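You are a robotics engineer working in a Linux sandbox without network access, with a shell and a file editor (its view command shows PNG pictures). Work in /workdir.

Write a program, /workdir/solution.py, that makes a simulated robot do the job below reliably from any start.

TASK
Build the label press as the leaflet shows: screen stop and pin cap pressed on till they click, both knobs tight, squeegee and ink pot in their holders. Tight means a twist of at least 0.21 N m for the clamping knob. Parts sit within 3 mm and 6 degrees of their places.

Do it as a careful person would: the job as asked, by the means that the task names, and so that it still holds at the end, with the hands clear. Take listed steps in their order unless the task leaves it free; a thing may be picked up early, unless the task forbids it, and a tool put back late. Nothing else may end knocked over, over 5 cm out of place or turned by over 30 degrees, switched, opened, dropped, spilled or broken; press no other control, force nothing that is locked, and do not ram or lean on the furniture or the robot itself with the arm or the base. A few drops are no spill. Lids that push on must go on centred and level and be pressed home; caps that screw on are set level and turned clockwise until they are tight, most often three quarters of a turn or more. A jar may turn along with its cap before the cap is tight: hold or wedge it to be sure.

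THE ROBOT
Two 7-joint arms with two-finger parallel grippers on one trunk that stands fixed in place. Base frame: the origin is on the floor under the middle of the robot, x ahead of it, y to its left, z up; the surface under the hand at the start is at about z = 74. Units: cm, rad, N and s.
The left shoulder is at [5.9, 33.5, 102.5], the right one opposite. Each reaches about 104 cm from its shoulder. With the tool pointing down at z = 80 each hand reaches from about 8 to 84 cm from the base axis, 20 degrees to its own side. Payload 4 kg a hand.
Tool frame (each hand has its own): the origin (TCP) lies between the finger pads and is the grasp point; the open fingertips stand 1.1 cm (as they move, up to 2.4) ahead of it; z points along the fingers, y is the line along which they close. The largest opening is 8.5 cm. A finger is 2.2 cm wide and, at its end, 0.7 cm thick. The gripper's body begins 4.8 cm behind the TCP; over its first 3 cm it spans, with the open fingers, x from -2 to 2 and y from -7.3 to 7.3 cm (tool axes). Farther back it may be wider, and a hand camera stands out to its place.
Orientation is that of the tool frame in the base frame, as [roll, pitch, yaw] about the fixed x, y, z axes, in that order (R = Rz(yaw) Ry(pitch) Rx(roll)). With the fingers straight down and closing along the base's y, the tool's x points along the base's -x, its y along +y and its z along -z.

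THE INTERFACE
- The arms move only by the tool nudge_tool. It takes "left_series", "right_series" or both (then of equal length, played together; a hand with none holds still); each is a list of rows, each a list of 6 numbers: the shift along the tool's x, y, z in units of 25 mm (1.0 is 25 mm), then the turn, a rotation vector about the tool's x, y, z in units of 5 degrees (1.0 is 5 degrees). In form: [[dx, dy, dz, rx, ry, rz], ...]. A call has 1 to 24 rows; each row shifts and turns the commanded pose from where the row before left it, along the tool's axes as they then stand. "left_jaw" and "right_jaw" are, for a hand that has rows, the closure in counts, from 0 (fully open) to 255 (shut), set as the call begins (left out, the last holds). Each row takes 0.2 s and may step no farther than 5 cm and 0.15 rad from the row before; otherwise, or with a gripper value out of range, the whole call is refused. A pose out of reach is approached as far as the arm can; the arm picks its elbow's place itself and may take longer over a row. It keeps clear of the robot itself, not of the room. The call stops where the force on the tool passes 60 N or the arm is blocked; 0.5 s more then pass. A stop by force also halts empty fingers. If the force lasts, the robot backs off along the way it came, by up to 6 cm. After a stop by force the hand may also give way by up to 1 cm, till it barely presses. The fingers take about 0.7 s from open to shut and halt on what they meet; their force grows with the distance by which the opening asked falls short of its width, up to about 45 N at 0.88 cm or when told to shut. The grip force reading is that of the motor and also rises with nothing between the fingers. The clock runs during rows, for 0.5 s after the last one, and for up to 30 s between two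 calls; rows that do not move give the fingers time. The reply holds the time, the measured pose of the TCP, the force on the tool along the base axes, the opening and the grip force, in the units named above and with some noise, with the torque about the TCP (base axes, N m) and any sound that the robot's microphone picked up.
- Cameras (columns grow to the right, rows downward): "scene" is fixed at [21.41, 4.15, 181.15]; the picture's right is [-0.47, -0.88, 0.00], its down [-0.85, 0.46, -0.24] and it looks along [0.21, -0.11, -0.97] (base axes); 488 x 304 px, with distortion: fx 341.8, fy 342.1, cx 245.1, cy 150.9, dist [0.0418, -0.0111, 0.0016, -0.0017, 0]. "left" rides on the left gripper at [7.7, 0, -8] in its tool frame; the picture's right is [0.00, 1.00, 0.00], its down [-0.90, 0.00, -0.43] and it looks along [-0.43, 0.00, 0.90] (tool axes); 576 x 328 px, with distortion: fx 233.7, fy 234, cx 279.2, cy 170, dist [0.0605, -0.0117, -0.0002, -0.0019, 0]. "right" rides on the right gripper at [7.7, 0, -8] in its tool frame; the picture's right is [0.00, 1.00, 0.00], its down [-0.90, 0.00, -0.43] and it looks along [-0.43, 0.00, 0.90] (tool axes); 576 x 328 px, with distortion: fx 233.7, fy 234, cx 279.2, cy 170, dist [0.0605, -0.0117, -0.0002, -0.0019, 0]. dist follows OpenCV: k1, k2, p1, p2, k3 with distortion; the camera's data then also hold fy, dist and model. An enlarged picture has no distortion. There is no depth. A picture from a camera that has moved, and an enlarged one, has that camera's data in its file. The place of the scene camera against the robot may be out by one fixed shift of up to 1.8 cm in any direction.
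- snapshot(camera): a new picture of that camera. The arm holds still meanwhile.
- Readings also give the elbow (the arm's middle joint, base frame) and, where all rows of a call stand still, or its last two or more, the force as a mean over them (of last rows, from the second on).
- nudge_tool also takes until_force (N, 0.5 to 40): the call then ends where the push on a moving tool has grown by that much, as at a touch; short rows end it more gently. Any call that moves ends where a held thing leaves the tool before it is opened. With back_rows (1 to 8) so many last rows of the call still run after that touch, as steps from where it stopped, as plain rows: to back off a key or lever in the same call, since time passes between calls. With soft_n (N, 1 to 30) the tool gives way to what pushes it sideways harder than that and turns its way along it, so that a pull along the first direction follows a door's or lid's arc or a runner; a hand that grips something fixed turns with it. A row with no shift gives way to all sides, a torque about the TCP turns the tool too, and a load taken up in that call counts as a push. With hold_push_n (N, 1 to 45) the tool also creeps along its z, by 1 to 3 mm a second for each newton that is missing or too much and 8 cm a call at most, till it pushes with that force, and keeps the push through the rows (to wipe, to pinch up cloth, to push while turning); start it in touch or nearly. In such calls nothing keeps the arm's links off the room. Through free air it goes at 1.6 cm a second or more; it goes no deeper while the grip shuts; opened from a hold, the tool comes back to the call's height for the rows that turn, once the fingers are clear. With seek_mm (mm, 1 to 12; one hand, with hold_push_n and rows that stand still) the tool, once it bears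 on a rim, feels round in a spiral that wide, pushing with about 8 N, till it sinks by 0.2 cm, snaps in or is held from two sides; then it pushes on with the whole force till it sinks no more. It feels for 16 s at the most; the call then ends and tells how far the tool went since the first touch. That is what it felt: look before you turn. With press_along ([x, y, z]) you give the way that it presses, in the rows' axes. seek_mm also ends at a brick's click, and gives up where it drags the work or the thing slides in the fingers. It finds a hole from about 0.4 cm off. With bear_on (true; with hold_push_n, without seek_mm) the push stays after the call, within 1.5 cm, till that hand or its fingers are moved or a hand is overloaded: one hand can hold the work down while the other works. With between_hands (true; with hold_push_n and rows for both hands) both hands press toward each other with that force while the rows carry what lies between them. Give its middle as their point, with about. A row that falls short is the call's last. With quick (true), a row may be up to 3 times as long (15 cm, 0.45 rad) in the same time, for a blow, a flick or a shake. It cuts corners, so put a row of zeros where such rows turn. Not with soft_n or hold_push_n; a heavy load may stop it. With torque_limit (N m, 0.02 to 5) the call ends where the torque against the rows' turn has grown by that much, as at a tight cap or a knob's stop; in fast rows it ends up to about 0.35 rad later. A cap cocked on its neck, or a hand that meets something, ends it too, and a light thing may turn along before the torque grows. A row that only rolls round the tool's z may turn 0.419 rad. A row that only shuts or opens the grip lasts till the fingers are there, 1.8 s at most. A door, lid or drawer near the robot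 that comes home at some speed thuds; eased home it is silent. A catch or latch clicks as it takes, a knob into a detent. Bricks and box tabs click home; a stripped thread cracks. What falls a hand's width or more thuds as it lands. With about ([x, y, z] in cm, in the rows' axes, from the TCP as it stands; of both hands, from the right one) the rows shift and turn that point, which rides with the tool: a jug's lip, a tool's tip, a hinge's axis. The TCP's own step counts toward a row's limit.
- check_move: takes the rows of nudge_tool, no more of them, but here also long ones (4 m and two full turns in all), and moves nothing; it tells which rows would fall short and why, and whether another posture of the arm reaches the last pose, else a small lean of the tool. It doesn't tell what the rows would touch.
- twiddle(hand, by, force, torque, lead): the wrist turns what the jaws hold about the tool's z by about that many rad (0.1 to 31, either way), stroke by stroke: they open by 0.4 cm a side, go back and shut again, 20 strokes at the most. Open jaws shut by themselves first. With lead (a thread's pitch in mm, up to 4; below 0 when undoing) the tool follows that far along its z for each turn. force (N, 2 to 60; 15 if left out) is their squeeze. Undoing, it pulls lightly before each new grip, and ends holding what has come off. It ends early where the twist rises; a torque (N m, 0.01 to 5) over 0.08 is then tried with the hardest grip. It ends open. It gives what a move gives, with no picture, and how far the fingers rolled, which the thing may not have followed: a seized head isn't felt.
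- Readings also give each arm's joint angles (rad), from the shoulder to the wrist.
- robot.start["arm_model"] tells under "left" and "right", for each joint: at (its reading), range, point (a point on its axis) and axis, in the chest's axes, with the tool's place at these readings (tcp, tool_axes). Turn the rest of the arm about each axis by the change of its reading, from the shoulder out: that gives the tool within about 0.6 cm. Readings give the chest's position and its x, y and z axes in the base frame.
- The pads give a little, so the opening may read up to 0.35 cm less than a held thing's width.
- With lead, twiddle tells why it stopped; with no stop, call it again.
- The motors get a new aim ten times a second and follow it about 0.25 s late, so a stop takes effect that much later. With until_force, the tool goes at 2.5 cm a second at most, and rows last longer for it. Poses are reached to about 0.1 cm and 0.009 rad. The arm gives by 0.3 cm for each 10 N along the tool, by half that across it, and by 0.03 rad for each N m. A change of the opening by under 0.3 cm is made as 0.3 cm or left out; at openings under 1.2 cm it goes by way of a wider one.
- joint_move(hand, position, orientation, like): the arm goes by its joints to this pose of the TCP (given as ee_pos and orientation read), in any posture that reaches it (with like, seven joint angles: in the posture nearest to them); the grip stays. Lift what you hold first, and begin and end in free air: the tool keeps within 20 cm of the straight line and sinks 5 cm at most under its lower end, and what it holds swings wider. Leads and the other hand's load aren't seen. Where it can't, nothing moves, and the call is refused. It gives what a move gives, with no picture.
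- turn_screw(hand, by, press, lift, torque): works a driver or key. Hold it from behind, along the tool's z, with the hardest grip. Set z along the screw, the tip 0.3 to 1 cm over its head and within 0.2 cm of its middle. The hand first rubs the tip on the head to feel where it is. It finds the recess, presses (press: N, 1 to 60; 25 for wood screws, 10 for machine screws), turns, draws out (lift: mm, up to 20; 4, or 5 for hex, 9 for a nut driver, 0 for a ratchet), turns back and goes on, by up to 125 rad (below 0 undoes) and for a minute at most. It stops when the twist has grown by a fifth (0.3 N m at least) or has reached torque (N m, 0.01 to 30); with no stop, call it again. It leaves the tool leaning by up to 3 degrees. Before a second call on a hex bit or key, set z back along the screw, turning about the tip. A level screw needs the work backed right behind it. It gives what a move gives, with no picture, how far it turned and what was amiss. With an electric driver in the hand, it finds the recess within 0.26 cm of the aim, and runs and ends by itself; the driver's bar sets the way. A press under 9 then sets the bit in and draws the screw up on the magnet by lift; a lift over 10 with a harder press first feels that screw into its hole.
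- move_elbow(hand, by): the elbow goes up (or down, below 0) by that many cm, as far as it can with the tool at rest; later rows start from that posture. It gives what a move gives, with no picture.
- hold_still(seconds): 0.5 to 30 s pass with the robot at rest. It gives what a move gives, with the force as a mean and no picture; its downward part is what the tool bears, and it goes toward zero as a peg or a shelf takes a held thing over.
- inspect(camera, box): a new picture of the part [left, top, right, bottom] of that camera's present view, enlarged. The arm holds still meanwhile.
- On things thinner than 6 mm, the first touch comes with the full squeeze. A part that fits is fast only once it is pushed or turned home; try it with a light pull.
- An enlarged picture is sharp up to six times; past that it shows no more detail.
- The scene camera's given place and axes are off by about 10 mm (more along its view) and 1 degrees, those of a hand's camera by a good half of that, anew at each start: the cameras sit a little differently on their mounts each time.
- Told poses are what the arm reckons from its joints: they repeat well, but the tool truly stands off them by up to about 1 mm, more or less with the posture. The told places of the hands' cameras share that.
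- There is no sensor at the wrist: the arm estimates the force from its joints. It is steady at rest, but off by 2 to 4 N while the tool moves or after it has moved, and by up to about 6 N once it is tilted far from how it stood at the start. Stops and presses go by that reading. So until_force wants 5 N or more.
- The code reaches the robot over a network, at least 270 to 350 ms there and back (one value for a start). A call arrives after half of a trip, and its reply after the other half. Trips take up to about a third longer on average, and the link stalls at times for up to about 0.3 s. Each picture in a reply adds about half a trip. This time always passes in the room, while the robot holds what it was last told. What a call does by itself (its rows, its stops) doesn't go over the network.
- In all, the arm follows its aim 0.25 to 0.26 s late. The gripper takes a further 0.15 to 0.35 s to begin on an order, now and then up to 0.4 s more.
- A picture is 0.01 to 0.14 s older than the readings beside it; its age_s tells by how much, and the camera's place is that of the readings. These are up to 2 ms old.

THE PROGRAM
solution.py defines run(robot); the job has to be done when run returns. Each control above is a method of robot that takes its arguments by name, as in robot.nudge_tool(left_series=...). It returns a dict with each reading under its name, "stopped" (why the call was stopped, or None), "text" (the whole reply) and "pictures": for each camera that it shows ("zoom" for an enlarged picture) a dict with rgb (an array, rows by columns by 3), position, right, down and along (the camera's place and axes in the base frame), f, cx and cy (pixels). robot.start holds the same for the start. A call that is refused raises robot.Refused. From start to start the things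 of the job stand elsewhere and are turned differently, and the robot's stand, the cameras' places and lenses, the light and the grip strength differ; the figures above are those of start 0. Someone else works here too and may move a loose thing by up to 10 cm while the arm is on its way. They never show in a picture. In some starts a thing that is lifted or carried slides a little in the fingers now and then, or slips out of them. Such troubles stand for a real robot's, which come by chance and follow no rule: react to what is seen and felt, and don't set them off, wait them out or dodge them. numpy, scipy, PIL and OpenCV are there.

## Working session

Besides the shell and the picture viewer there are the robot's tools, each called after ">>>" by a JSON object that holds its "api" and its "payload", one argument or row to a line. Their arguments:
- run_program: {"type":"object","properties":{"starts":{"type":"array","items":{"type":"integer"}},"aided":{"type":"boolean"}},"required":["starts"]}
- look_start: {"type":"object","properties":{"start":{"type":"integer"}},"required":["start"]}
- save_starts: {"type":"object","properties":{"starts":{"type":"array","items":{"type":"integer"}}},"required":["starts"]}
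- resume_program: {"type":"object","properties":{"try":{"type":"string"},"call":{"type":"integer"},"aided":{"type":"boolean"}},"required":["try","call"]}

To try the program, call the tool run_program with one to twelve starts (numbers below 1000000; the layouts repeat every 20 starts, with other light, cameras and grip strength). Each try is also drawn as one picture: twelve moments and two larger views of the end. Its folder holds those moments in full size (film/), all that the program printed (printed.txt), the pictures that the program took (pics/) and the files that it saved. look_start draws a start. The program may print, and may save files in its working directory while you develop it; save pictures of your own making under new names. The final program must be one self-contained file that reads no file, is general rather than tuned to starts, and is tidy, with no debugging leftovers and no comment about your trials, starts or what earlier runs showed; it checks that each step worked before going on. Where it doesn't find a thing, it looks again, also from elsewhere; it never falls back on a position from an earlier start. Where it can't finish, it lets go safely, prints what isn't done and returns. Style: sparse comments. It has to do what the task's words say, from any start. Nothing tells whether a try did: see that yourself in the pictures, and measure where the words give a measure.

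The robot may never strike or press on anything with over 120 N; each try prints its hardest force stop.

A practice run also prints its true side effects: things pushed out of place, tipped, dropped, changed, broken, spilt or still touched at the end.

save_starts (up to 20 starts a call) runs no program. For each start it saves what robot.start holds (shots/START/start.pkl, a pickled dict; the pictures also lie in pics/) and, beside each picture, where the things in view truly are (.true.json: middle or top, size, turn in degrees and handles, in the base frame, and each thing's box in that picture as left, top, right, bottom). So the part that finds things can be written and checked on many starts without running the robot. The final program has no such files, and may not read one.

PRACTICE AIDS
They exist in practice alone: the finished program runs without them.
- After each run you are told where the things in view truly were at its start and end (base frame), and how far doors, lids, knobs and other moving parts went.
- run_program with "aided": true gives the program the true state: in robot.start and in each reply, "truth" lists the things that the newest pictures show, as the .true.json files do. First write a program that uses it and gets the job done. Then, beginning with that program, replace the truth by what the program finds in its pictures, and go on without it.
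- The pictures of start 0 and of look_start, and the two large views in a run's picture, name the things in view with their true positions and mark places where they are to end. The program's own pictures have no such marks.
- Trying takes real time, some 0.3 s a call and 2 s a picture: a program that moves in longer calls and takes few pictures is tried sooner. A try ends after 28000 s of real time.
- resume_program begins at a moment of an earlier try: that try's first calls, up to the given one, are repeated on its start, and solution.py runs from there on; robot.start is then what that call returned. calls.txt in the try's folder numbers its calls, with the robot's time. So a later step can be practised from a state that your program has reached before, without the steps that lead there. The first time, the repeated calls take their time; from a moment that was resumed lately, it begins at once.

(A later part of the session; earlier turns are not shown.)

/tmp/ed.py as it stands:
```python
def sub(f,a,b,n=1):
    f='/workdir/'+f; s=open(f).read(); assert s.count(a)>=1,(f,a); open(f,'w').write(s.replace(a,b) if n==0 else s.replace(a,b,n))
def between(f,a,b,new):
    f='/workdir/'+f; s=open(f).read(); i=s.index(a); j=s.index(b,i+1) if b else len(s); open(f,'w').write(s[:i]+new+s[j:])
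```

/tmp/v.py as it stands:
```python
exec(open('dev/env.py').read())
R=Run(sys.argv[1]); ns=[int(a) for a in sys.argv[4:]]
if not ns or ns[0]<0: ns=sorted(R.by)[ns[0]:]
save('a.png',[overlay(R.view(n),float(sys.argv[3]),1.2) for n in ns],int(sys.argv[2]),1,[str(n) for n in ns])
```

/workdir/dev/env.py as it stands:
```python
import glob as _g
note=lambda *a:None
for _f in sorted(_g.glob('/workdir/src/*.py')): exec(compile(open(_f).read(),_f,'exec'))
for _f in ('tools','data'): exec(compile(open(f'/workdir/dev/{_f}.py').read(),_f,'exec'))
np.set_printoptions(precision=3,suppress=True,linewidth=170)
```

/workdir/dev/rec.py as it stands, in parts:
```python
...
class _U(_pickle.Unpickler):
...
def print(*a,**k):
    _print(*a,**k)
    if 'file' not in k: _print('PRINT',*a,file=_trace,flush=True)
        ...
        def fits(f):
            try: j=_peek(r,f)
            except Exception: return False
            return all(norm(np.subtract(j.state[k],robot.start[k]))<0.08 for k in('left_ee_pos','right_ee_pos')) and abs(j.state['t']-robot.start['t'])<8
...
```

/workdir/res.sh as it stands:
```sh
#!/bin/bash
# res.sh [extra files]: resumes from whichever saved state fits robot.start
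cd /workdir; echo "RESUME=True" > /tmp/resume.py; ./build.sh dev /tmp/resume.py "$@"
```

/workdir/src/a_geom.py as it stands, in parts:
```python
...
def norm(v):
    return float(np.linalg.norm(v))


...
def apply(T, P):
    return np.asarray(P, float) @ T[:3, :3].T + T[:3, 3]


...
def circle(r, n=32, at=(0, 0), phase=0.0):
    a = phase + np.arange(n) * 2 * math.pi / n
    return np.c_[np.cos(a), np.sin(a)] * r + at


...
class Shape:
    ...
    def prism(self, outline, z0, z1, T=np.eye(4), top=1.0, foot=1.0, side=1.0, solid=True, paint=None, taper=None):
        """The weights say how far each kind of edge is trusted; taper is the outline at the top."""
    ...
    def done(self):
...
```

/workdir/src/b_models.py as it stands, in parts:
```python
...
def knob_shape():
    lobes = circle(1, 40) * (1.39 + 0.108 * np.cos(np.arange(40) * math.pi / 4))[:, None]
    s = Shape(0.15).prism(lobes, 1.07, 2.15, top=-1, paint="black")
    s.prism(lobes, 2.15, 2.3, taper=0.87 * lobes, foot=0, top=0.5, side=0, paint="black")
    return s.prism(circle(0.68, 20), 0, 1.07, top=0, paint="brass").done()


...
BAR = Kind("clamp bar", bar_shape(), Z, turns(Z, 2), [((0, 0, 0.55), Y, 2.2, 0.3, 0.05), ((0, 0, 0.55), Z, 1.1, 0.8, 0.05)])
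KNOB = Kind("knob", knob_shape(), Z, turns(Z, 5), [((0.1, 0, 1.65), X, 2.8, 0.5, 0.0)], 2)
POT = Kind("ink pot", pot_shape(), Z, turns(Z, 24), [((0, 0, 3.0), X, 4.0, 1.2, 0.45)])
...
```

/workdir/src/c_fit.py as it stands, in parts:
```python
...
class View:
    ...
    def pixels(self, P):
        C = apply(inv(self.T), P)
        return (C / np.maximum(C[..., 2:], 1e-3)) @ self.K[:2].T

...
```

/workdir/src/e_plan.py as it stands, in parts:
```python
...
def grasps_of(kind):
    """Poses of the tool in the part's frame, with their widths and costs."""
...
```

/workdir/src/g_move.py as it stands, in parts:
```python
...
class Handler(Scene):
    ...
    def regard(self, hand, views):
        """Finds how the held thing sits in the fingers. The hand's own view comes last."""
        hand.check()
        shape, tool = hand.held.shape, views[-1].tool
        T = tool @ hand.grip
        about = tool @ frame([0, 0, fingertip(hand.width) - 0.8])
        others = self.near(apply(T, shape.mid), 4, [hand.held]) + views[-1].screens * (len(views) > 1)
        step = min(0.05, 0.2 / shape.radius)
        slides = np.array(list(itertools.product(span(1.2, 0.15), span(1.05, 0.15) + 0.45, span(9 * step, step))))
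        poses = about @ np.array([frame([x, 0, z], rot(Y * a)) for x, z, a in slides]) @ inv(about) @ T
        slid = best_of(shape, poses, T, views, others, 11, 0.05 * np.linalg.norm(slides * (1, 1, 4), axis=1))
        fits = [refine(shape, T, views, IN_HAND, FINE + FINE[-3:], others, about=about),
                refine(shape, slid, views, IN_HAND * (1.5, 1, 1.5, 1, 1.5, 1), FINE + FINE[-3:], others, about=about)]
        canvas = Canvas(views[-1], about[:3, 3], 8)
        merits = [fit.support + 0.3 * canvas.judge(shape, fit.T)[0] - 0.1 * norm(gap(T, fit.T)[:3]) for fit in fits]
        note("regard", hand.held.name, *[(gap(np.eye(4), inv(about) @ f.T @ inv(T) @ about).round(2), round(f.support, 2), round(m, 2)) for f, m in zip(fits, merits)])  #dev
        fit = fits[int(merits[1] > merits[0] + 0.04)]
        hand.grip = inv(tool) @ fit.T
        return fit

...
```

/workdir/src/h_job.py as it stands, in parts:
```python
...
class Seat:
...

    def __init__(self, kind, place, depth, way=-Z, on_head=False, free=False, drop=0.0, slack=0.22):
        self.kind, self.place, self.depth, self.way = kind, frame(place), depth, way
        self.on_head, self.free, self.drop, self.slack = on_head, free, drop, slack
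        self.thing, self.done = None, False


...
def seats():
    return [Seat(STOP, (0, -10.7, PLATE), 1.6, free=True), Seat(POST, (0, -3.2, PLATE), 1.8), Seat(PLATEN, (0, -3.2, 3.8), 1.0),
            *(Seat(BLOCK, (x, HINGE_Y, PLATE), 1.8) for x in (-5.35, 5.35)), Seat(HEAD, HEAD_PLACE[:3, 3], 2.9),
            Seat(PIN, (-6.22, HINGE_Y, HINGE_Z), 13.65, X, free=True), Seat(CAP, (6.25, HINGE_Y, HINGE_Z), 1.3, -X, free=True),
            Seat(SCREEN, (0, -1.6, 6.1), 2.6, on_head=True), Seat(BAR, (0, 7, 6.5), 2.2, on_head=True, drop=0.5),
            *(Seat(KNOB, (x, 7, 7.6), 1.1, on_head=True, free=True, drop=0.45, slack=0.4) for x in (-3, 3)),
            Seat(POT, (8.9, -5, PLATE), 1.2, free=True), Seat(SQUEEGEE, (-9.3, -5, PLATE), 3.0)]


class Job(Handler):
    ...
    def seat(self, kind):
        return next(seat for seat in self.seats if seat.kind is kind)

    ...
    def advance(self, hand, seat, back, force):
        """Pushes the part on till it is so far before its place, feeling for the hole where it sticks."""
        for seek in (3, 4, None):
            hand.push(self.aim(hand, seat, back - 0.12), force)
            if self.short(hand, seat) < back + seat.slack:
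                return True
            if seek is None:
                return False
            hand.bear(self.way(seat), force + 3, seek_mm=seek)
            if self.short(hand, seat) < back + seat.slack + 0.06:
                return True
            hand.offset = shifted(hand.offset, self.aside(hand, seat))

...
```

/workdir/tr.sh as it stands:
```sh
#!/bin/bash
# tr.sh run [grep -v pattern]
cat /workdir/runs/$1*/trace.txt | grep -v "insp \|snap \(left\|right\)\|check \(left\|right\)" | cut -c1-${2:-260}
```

View /workdir/runs/019_start45/film.png

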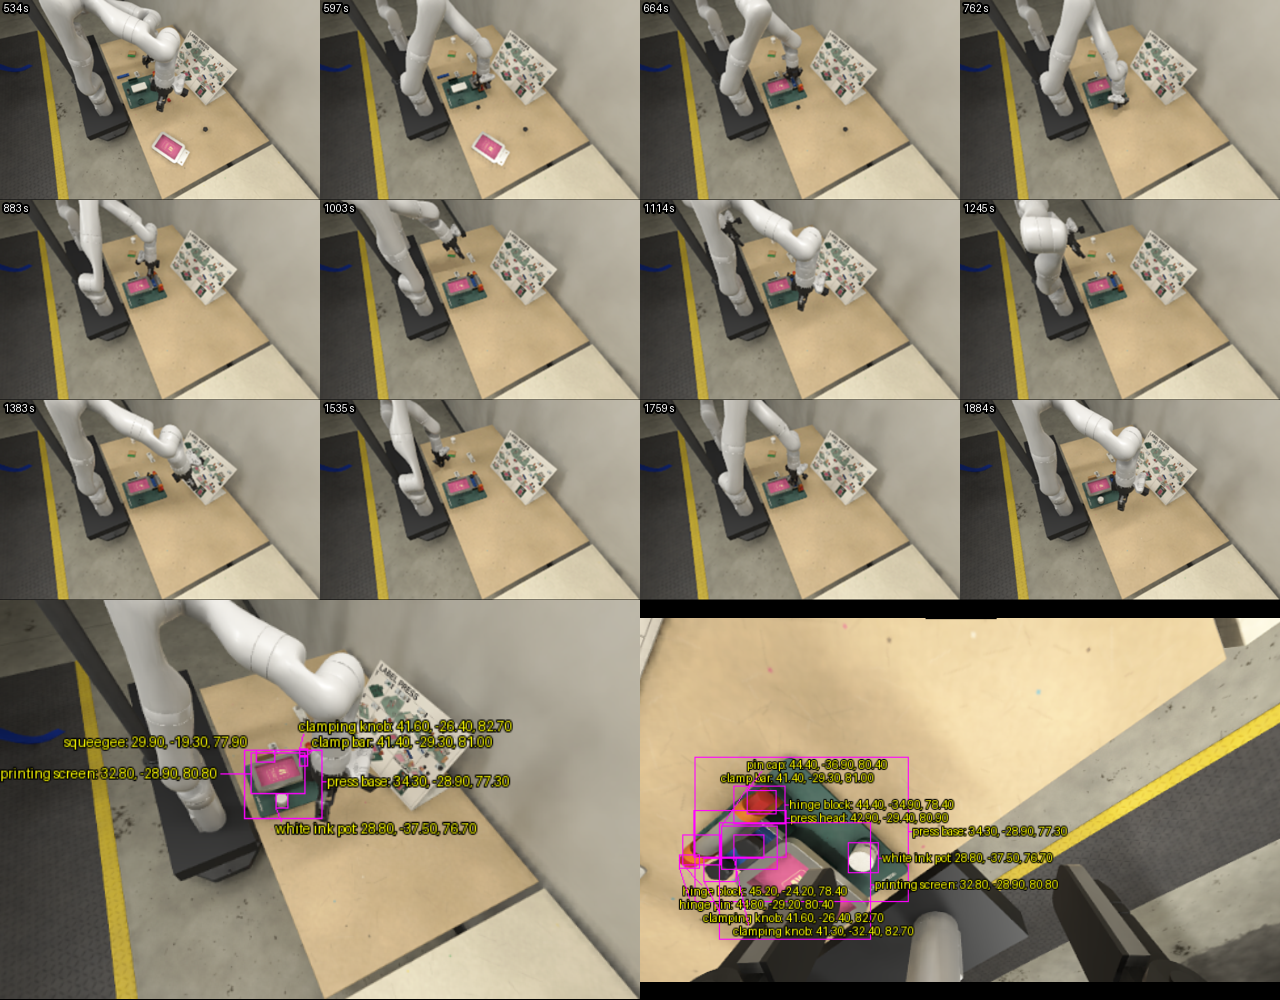

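```bash
cd /workdir; ./tr.sh 019_start45 230 | awk '/CHECKPOINT 500/{f=1} /# 522/{f=0} f' | grep "regard\|register\|line up\|head"; ./tr.sh 019_start45 230 | grep -v "joint\|'right_jaw': 0\|'left_jaw': 0\|^register\|^regard\|^head" | tail -n +138 | grep -v "nudge" | head -70; python3 /tmp/v.py 019_start45 2 1 510 514 518 | tail -1
```

```text
regard knob (([-0.07, 0.04, -0.03, -0. , -0. , 0. ]), 0.29, 0.49) (([-0. , 0.08, -0.16, -0. , 0.04, 0. ]), 0.4, 0.59)
register [ 0.225 -0.008 0.169 0.002 0.004 0.006] 0.58 400
head [-0.017 -0.053 -0.009 -0.002 -0.001 0. ] 0.61 266
regard knob (([-0.01, 0.04, 0. , 0. , -0. , -0. ]), 0.47, 0.71) (([-0.11, 0.05, 0.14, -0. , -0.03, -0. ]), 0.64, 0.87)
line up [ 0.284 0.472 -0.848 0.03 -0.006 0. ]
register [-0.019 0.015 0.022 0.001 0. 0. ] 0.6 365
head [-0.034 -0.056 0.004 -0. -0.001 0. ] 0.62 212
regard knob (([ 0.01, 0. , -0.01, -0. , -0.01, -0. ]), 0.66, 0.91) (([-0.11, -0. , 0.12, -0. , 0.02, -0. ]), 0.26, 0.51)
line up [ 0.096 0.038 0.05 0.007 -0.006 -0. ]
hint [ 28.6 -66.2 74.9]
found knob [ 42.07 -17.49 75.1 ] 55 [ 0.26 -0.82 0.51] 0.97
plan knob [18 18] [0 6] [inf inf]
relay 1.83 [28.9 -0. 73.9] [0. 0. 1.]
relook knob [-0.12 -0.82 -0. 0. 0. -0.21] 0.2 0.44
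plan knob [48 48] [0 6] [inf 0.]
relook knob [-1.27 -0.22 -0. 0. -0. -0.14] 0.18 0.11
found knob [27.43 -1.07 75.05] 32 [-0. 0. 1.] 1.2
PRINT the knob is no longer where it lay
plan knob [48 48] [0 6] [inf 0.]
relook knob [-0.12 0.19 0. 0. -0. -0. ] 0.56 0.72
 # 916 1543.5 move_ r0 [41.25, -32.55, 88.06] F[-2.9, 0.6, 2.0] w2.88 {'by': 1.33} 
line up [-0.084 0.101 -1.259 0.005 -0.003 0. ]
line up [-0.058 0.053 -0.052 -0.003 0.001 0. ]
short 0.51
 # 925 1583.5 twidd r0 [41.17, -32.39, 85.42] F[-1.1, -0.2, 2.0] w4.25 {'by': 6, 'torque': 0.35, 'lead': 0.8} fingers rolled: 6.004 | strokes: 4
examine knob [-0.109 0.09 0.101 0.004 0. 0. ] 0.39 208 0.85 7.2
 # 940 1660.2 twidd r0 [41.17, -32.39, 84.78] F[-0.7, 0.7, 1.4] w4.19 {'by': 16, 'torque': 0.35, 'lead': 0.8} fingers rolled: 14.835 | strokes: 6
 # 942 1728.7 twidd r0 [41.19, -32.39, 84.93] F[-0.5, 1.5, 0.0] w4.25 {'by': 16, 'torque': 0.35, 'lead': 0.8} fingers rolled: 14.835 | strokes: 6
 # 944 1758.7 twidd r0 [41.19, -32.39, 84.99] F[-0.9, 1.5, 2.2] w4.25 {'by': 16, 'torque': 0.35, 'lead': 0.8} fingers rolled: 2.496 | strokes: 4 | stopped: the twist at the wrist rose to the torque asked for
examine knob [-0.004 0.084 -0.056 -0.005 0.005 -0. ] 0.43 216 0.81 7.3
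square [-0.134 0.118 -0.006 -0. 0.005 -0.023] 0.45 654
square [ 0.088 0.166 0.002 -0. 0.004 0.002] 0.46 646
CHECKPOINT 970
plan ink pot [64 64] [ 0 56] [ inf 0.69]
relook ink pot [ 0.25 0.05 0. -0. -0. -0.01] 0.37 0.76
 # 984 1817.9 move_ r0 [28.88, -38.07, 81.34] F[-0.5, 2.0, 1.0] w3.88 {'by': 2.53} 
line up [ 0.03 0.052 -1.037 0.009 0.005 0. ]
line up [-0.035 -0.205 0.115 -0.049 -0.012 0. ]
short 0.01
examine ink pot [ 0.051 0.041 -0.055 0.001 -0.004 -0. ] 0.55 186 0.62 17.9
CHECKPOINT 998
plan squeegee [92 84] [90 90] [2.07 2.54]
relook squeegee [ 0.08 0.05 0. -0. 0. -0. ] 0.44 0.78
line up [ 0.034 -0.142 -1.335 -0.019 -0.002 -0.004]
line up [ 0.077 0.056 -0.002 0.001 -0.002 -0.003]
short 0.05
examine squeegee [-0.02 -0.036 -0.026 0.006 -0.001 -0.01 ] 0.49 107 -0.03 27.3
PRINT The press is built.
PRINT # real 1302 s, waiting 1267 s; robot 1884 s
```

View /workdir/view/a.png

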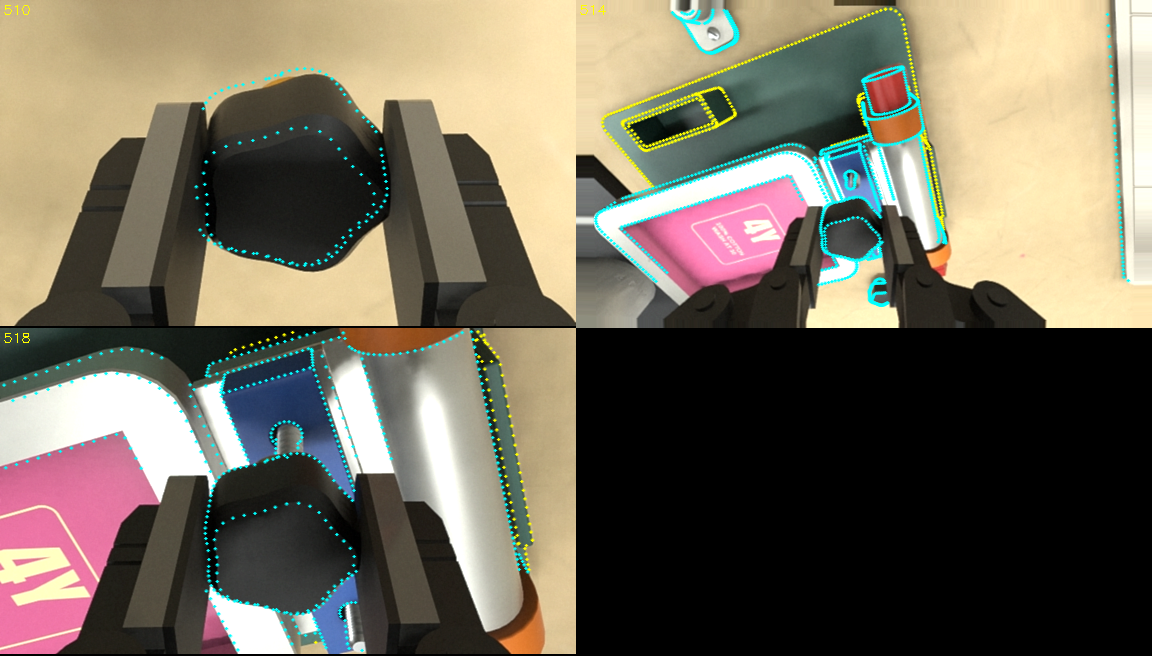

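```bash
cd /workdir; grep -n "relook knob\|found knob" -B2 runs/019_start45/trace.txt | grep "insp\|relook\|found" | cut -c1-150
```

```text
83- # 504 insp right [193, 118, 358, 212]
84:relook knob [-0.21 0.13 0. 0. -0. -0. ] 0.56 0.76
143- # 548 insp right [192, 117, 360, 213]
144:relook knob [ 0. 0.33 0. 0. -0. -0. ] 0.57 0.82
259- # 682 insp right [76, 142, 172, 196]
260:found knob [ 42.05 -17.5 75.1 ] 55 [ 0.26 -0.82 0.52] 0.98
268- # 692 insp left [173, 130, 324, 216]
269:relook knob [-0.11 -0.81 -0.01 0. 0.01 -0.2 ] 0.19 0.41
317- # 770 insp right [77, 141, 173, 195]
318:found knob [ 42.09 -17.47 75.1 ] 55 [ 0.26 -0.81 0.52] 0.98
326- # 780 insp left [173, 131, 323, 217]
327:relook knob [-0.1 -0.9 0.01 -0.01 -0.01 -0.23] 0.2 0.45
384- # 869 insp right [77, 142, 173, 196]
385:found knob [ 42.07 -17.49 75.1 ] 55 [ 0.26 -0.82 0.51] 0.97
393- # 879 insp left [174, 131, 324, 217]
394:relook knob [-0.12 -0.82 -0. 0. 0. -0.21] 0.2 0.44
414- # 901 insp right [192, 117, 359, 212]
415:relook knob [-1.27 -0.22 -0. 0. -0. -0.14] 0.18 0.11
417- # 903 insp right [181, 133, 357, 233]
418:found knob [27.43 -1.07 75.05] 32 [-0. 0. 1.] 1.2
422- # 907 insp right [192, 116, 359, 211]
423:relook knob [-0.12 0.19 0. 0. -0. -0. ] 0.56 0.72
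```

```bash
cd /workdir; python3 /tmp/v.py 019_start45 2 1 682 692 886 901 2>&1| tail -1; ./tr.sh 019_start45 200 | awk '/# 88[0-9]/{f=1} /# 902/{f=0} f' | head -30
```

```text
KeyError: 886
 # 880 1488.9 nudge l4 [41.57, -17.38, 80.95] F[0.0, 0.8, -0.6] w5.21 {'left_jaw': 99} 
 # 881 1491.2 nudge l1 [41.54, -17.43, 77.16] F[1.7, -0.5, 0.4] w5.21 {'until_force': 9} 
 # 882 1492.7 nudge l1 [41.54, -17.43, 77.2] F[1.6, -0.4, 0.4] w3.07 {'left_jaw': 255} 
 # 883 1494.2 nudge l3 [41.49, -17.39, 79.16] F[0.8, 0.6, -2.5] w3.07 
 # 884 1495.4 nudge l2 [41.45, -17.31, 84.18] F[1.5, 0.9, -1.3] w3.07 
regard knob (([-0.03, 0. , -0.01, -0. , -0. , 0. ]), 0.22, 0.39) (([-0.14, 0.01, 0. , -0. , 0.06, 0. ]), 0.23, 0.41)
 # 887 1500.8 nudge l18 [28.1, -1.09, 79.86] F[2.7, 1.2, 0.1] w3.07 
regard knob (([-0.05, -0.01, -0.02, -0. , -0. , 0. ]), 0.25, 0.38) (([-0. , 0.01, -0.14, -0. , -0. , 0. ]), 0.28, 0.41)
 # 890 1502.9 nudge l2 [28.04, -1.02, 77.77] F[2.5, 1.2, -1.3] w3.07 
 # 891 1505.0 nudge l5 [28.05, -1.04, 76.98] F[2.7, 1.9, 0.2] w3.07 {'until_force': 6} stopped in row 5 (left hand): TOUCH
 # 892 1506.4 nudge l1 [28.05, -1.04, 76.98] F[2.7, 1.8, -0.4] w4.28 {'left_jaw': 128} 
 # 893 1507.6 nudge l2 [28.03, -1.03, 78.99] F[1.7, 0.5, -2.6] w4.28 
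 # 894 1509.2 nudge l3 [28.01, -1.03, 83.98] F[3.2, 1.1, -2.6] w4.28 
plan knob [48 48] [0 6] [inf 0.]
 # 896 1515.2 nudge l22 [33.57, 60.0, 106.05] F[0.6, -0.9, -1.1] w4.28 
 # 897 1520.5 joint r0 [28.84, 0.1, 101.0] F[0.2, -0.7, 2.9] w8.53 
 # 899 1522.5 nudge r4 [29.01, -0.0, 84.41] F[-1.2, 1.1, 2.8] w8.53 {'right_jaw': 0} 
relook knob [-1.27 -0.22 -0. 0. -0. -0.14] 0.18 0.11
found knob [27.43 -1.07 75.05] 32 [-0. 0. 1.] 1.2
PRINT the knob is no longer where it lay
plan knob [48 48] [0 6] [inf 0.]
 # 905 1529.0 nudge r14 [27.61, -1.02, 84.45] F[-0.1, 0.6, 1.3] w8.53 {'right_jaw': 0} 
relook knob [-0.12 0.19 0. 0. -0. -0. ] 0.56 0.72
 # 908 1531.2 nudge r3 [27.55, -1.07, 80.2] F[-1.4, 1.5, 2.6] w5.24 {'right_jaw': 99} 
 # 909 1533.1 nudge r1 [27.54, -0.99, 77.4] F[-0.1, 0.4, 2.9] w5.24 {'until_force': 9} 
 # 910 1535.2 nudge r1 [27.54, -1.0, 77.41] F[-0.1, 0.3, 3.0] w2.88 {'right_jaw': 255} 
 # 911 1536.6 nudge r3 [27.53, -1.02, 79.49] F[-1.0, 0.7, -0.3] w2.88 
 # 912 1538.0 nudge r3 [27.55, -0.98, 84.49] F[0.2, 0.6, -0.1] w2.88 
regard knob (([ 0.03, -0.04, -0. , 0. , 0. , -0. ]), 0.59, 0.83) (([ 0.04, -0.04, -0.01, 0. , 0. , -0. ]), 0.59, 0.83)
 # 915 1541.9 nudge r11 [41.23, -32.53, 88.01] F[-0.9, 0.1, 2.2] w2.88 
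```

View /workdir/view/a.png

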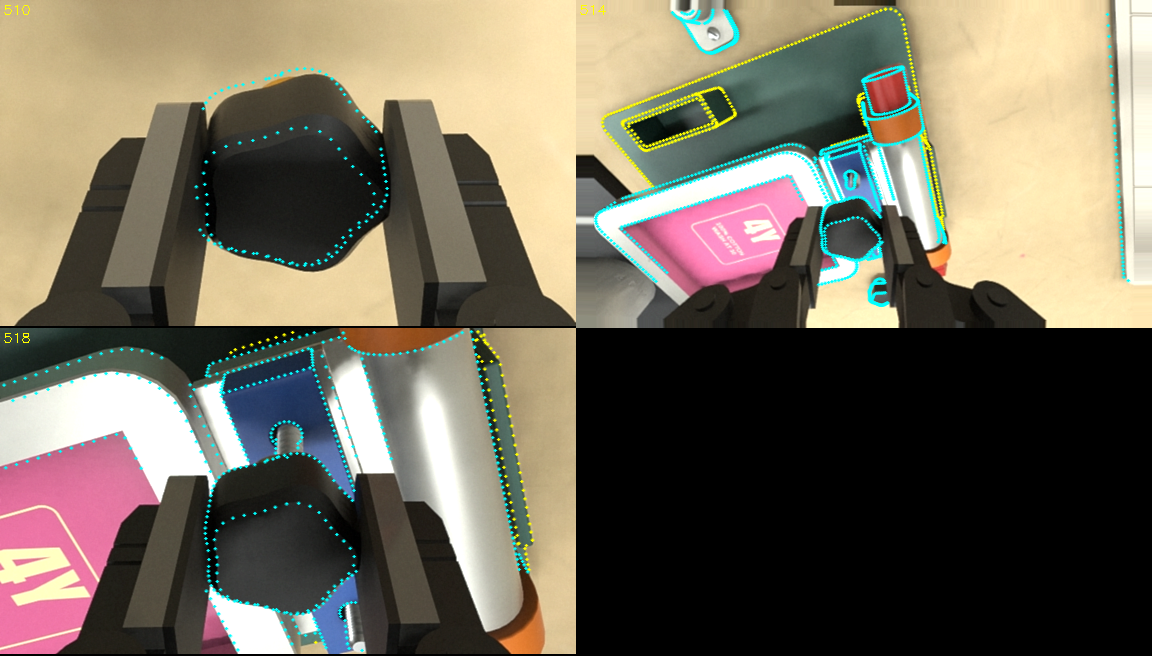

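```bash
cd /workdir; python3 - <<'E'
exec(open('dev/env.py').read())
R=Run('019_start45')
print([n for n in sorted(R.by) if 675<n<700 or 875<n<905])
E
python3 /tmp/v.py 019_start45 2 1 682 692 885 901 2>&1| tail -1
```

```text
[681, 682, 692, 693, 879, 885, 889, 901, 902, 903]
```

View /workdir/view/a.png

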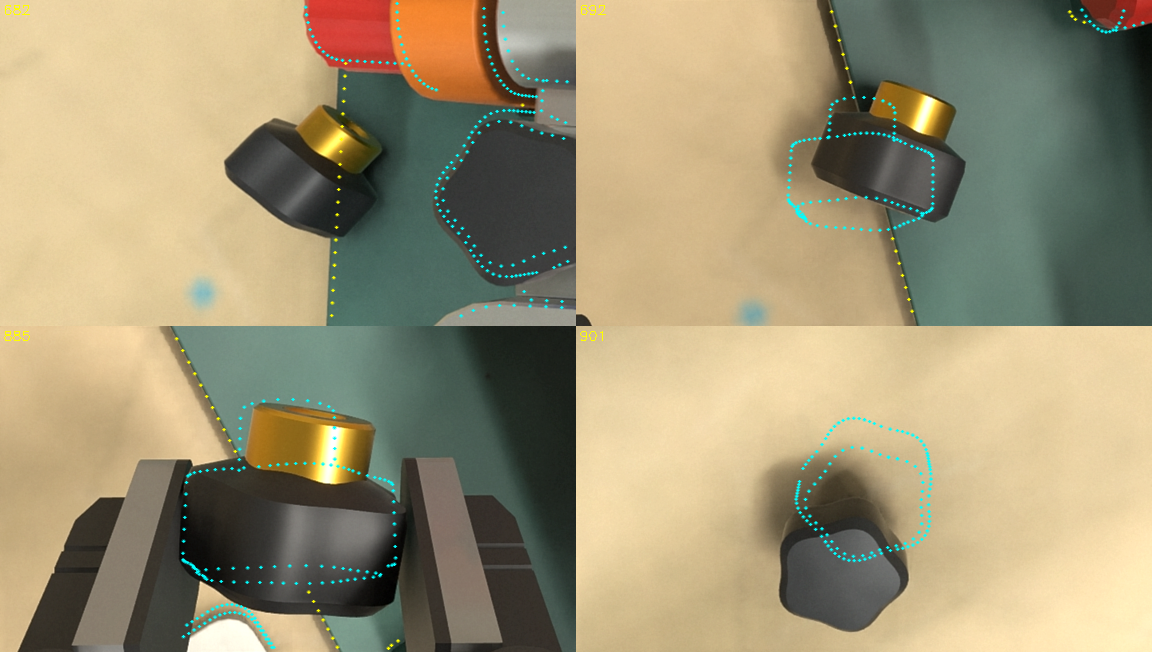

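```bash
cd /workdir; python3 - <<'E'
exec(open('/tmp/ed.py').read())
f='src/b_models.py'
sub(f,'''    return s.prism(circle(0.68, 20), 0, 1.07, top=0, paint="brass").done()''','''    s.prism(0.6 * lobes, 0.72, 1.07, taper=lobes, foot=0, top=0, side=0, paint="black")
    return s.prism(circle(0.68, 20), 0, 0.72, top=0, paint="brass").done()''')
sub(f,"[((0.1, 0, 1.65), X, 2.8, 0.5, 0.0)]","[((0, 0, 1.65), X, 3.0, 0.5, 0.0)]")
f='src/h_job.py'
sub(f,", drop=0.45, slack=0.4)",", drop=0.45)")
sub(f,", drop=0.0, slack=0.22):",", drop=0.0):")
sub(f,"self.on_head, self.free, self.drop, self.slack = on_head, free, drop, slack","self.on_head, self.free, self.drop = on_head, free, drop")
sub(f,"back + seat.slack + 0.06:","back + 0.26:")
sub(f,"back + seat.slack:","back + 0.22:")
f='src/g_move.py'
sub(f,'''        fit = fits[int(merits[1] > merits[0] + 0.04)]
''','''        # One camera tells little of depth, so a slide counts only where it shows across the view.
        shift = max(np.ptp([view.pixels(apply(fit.T, shape.P[::7])) for fit in fits], axis=0).max() * norm(view.eye - about[:3, 3]) / view.f
                    for view in views)
        fit = fits[int(merits[1] > merits[0] + 0.04 and shift > 0.12)]
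''')
E
./res.sh; python3 - <<'E'
exec(open('dev/env.py').read())
print(len(grasps_of(KNOB)[0]), (grasps_of(KNOB)[0][:,2,2]<-0.999).sum(), [r[2,:3].round(2) for r in KNOB.all_rests])
E
```

```text
2354 solution.py
144 6 [array([0., 0., 1.]), array([ 0.,  0., -1.]), array([0.86, 0.  , 0.51]), array([ 0.31, -0.95, -0.  ])]
```

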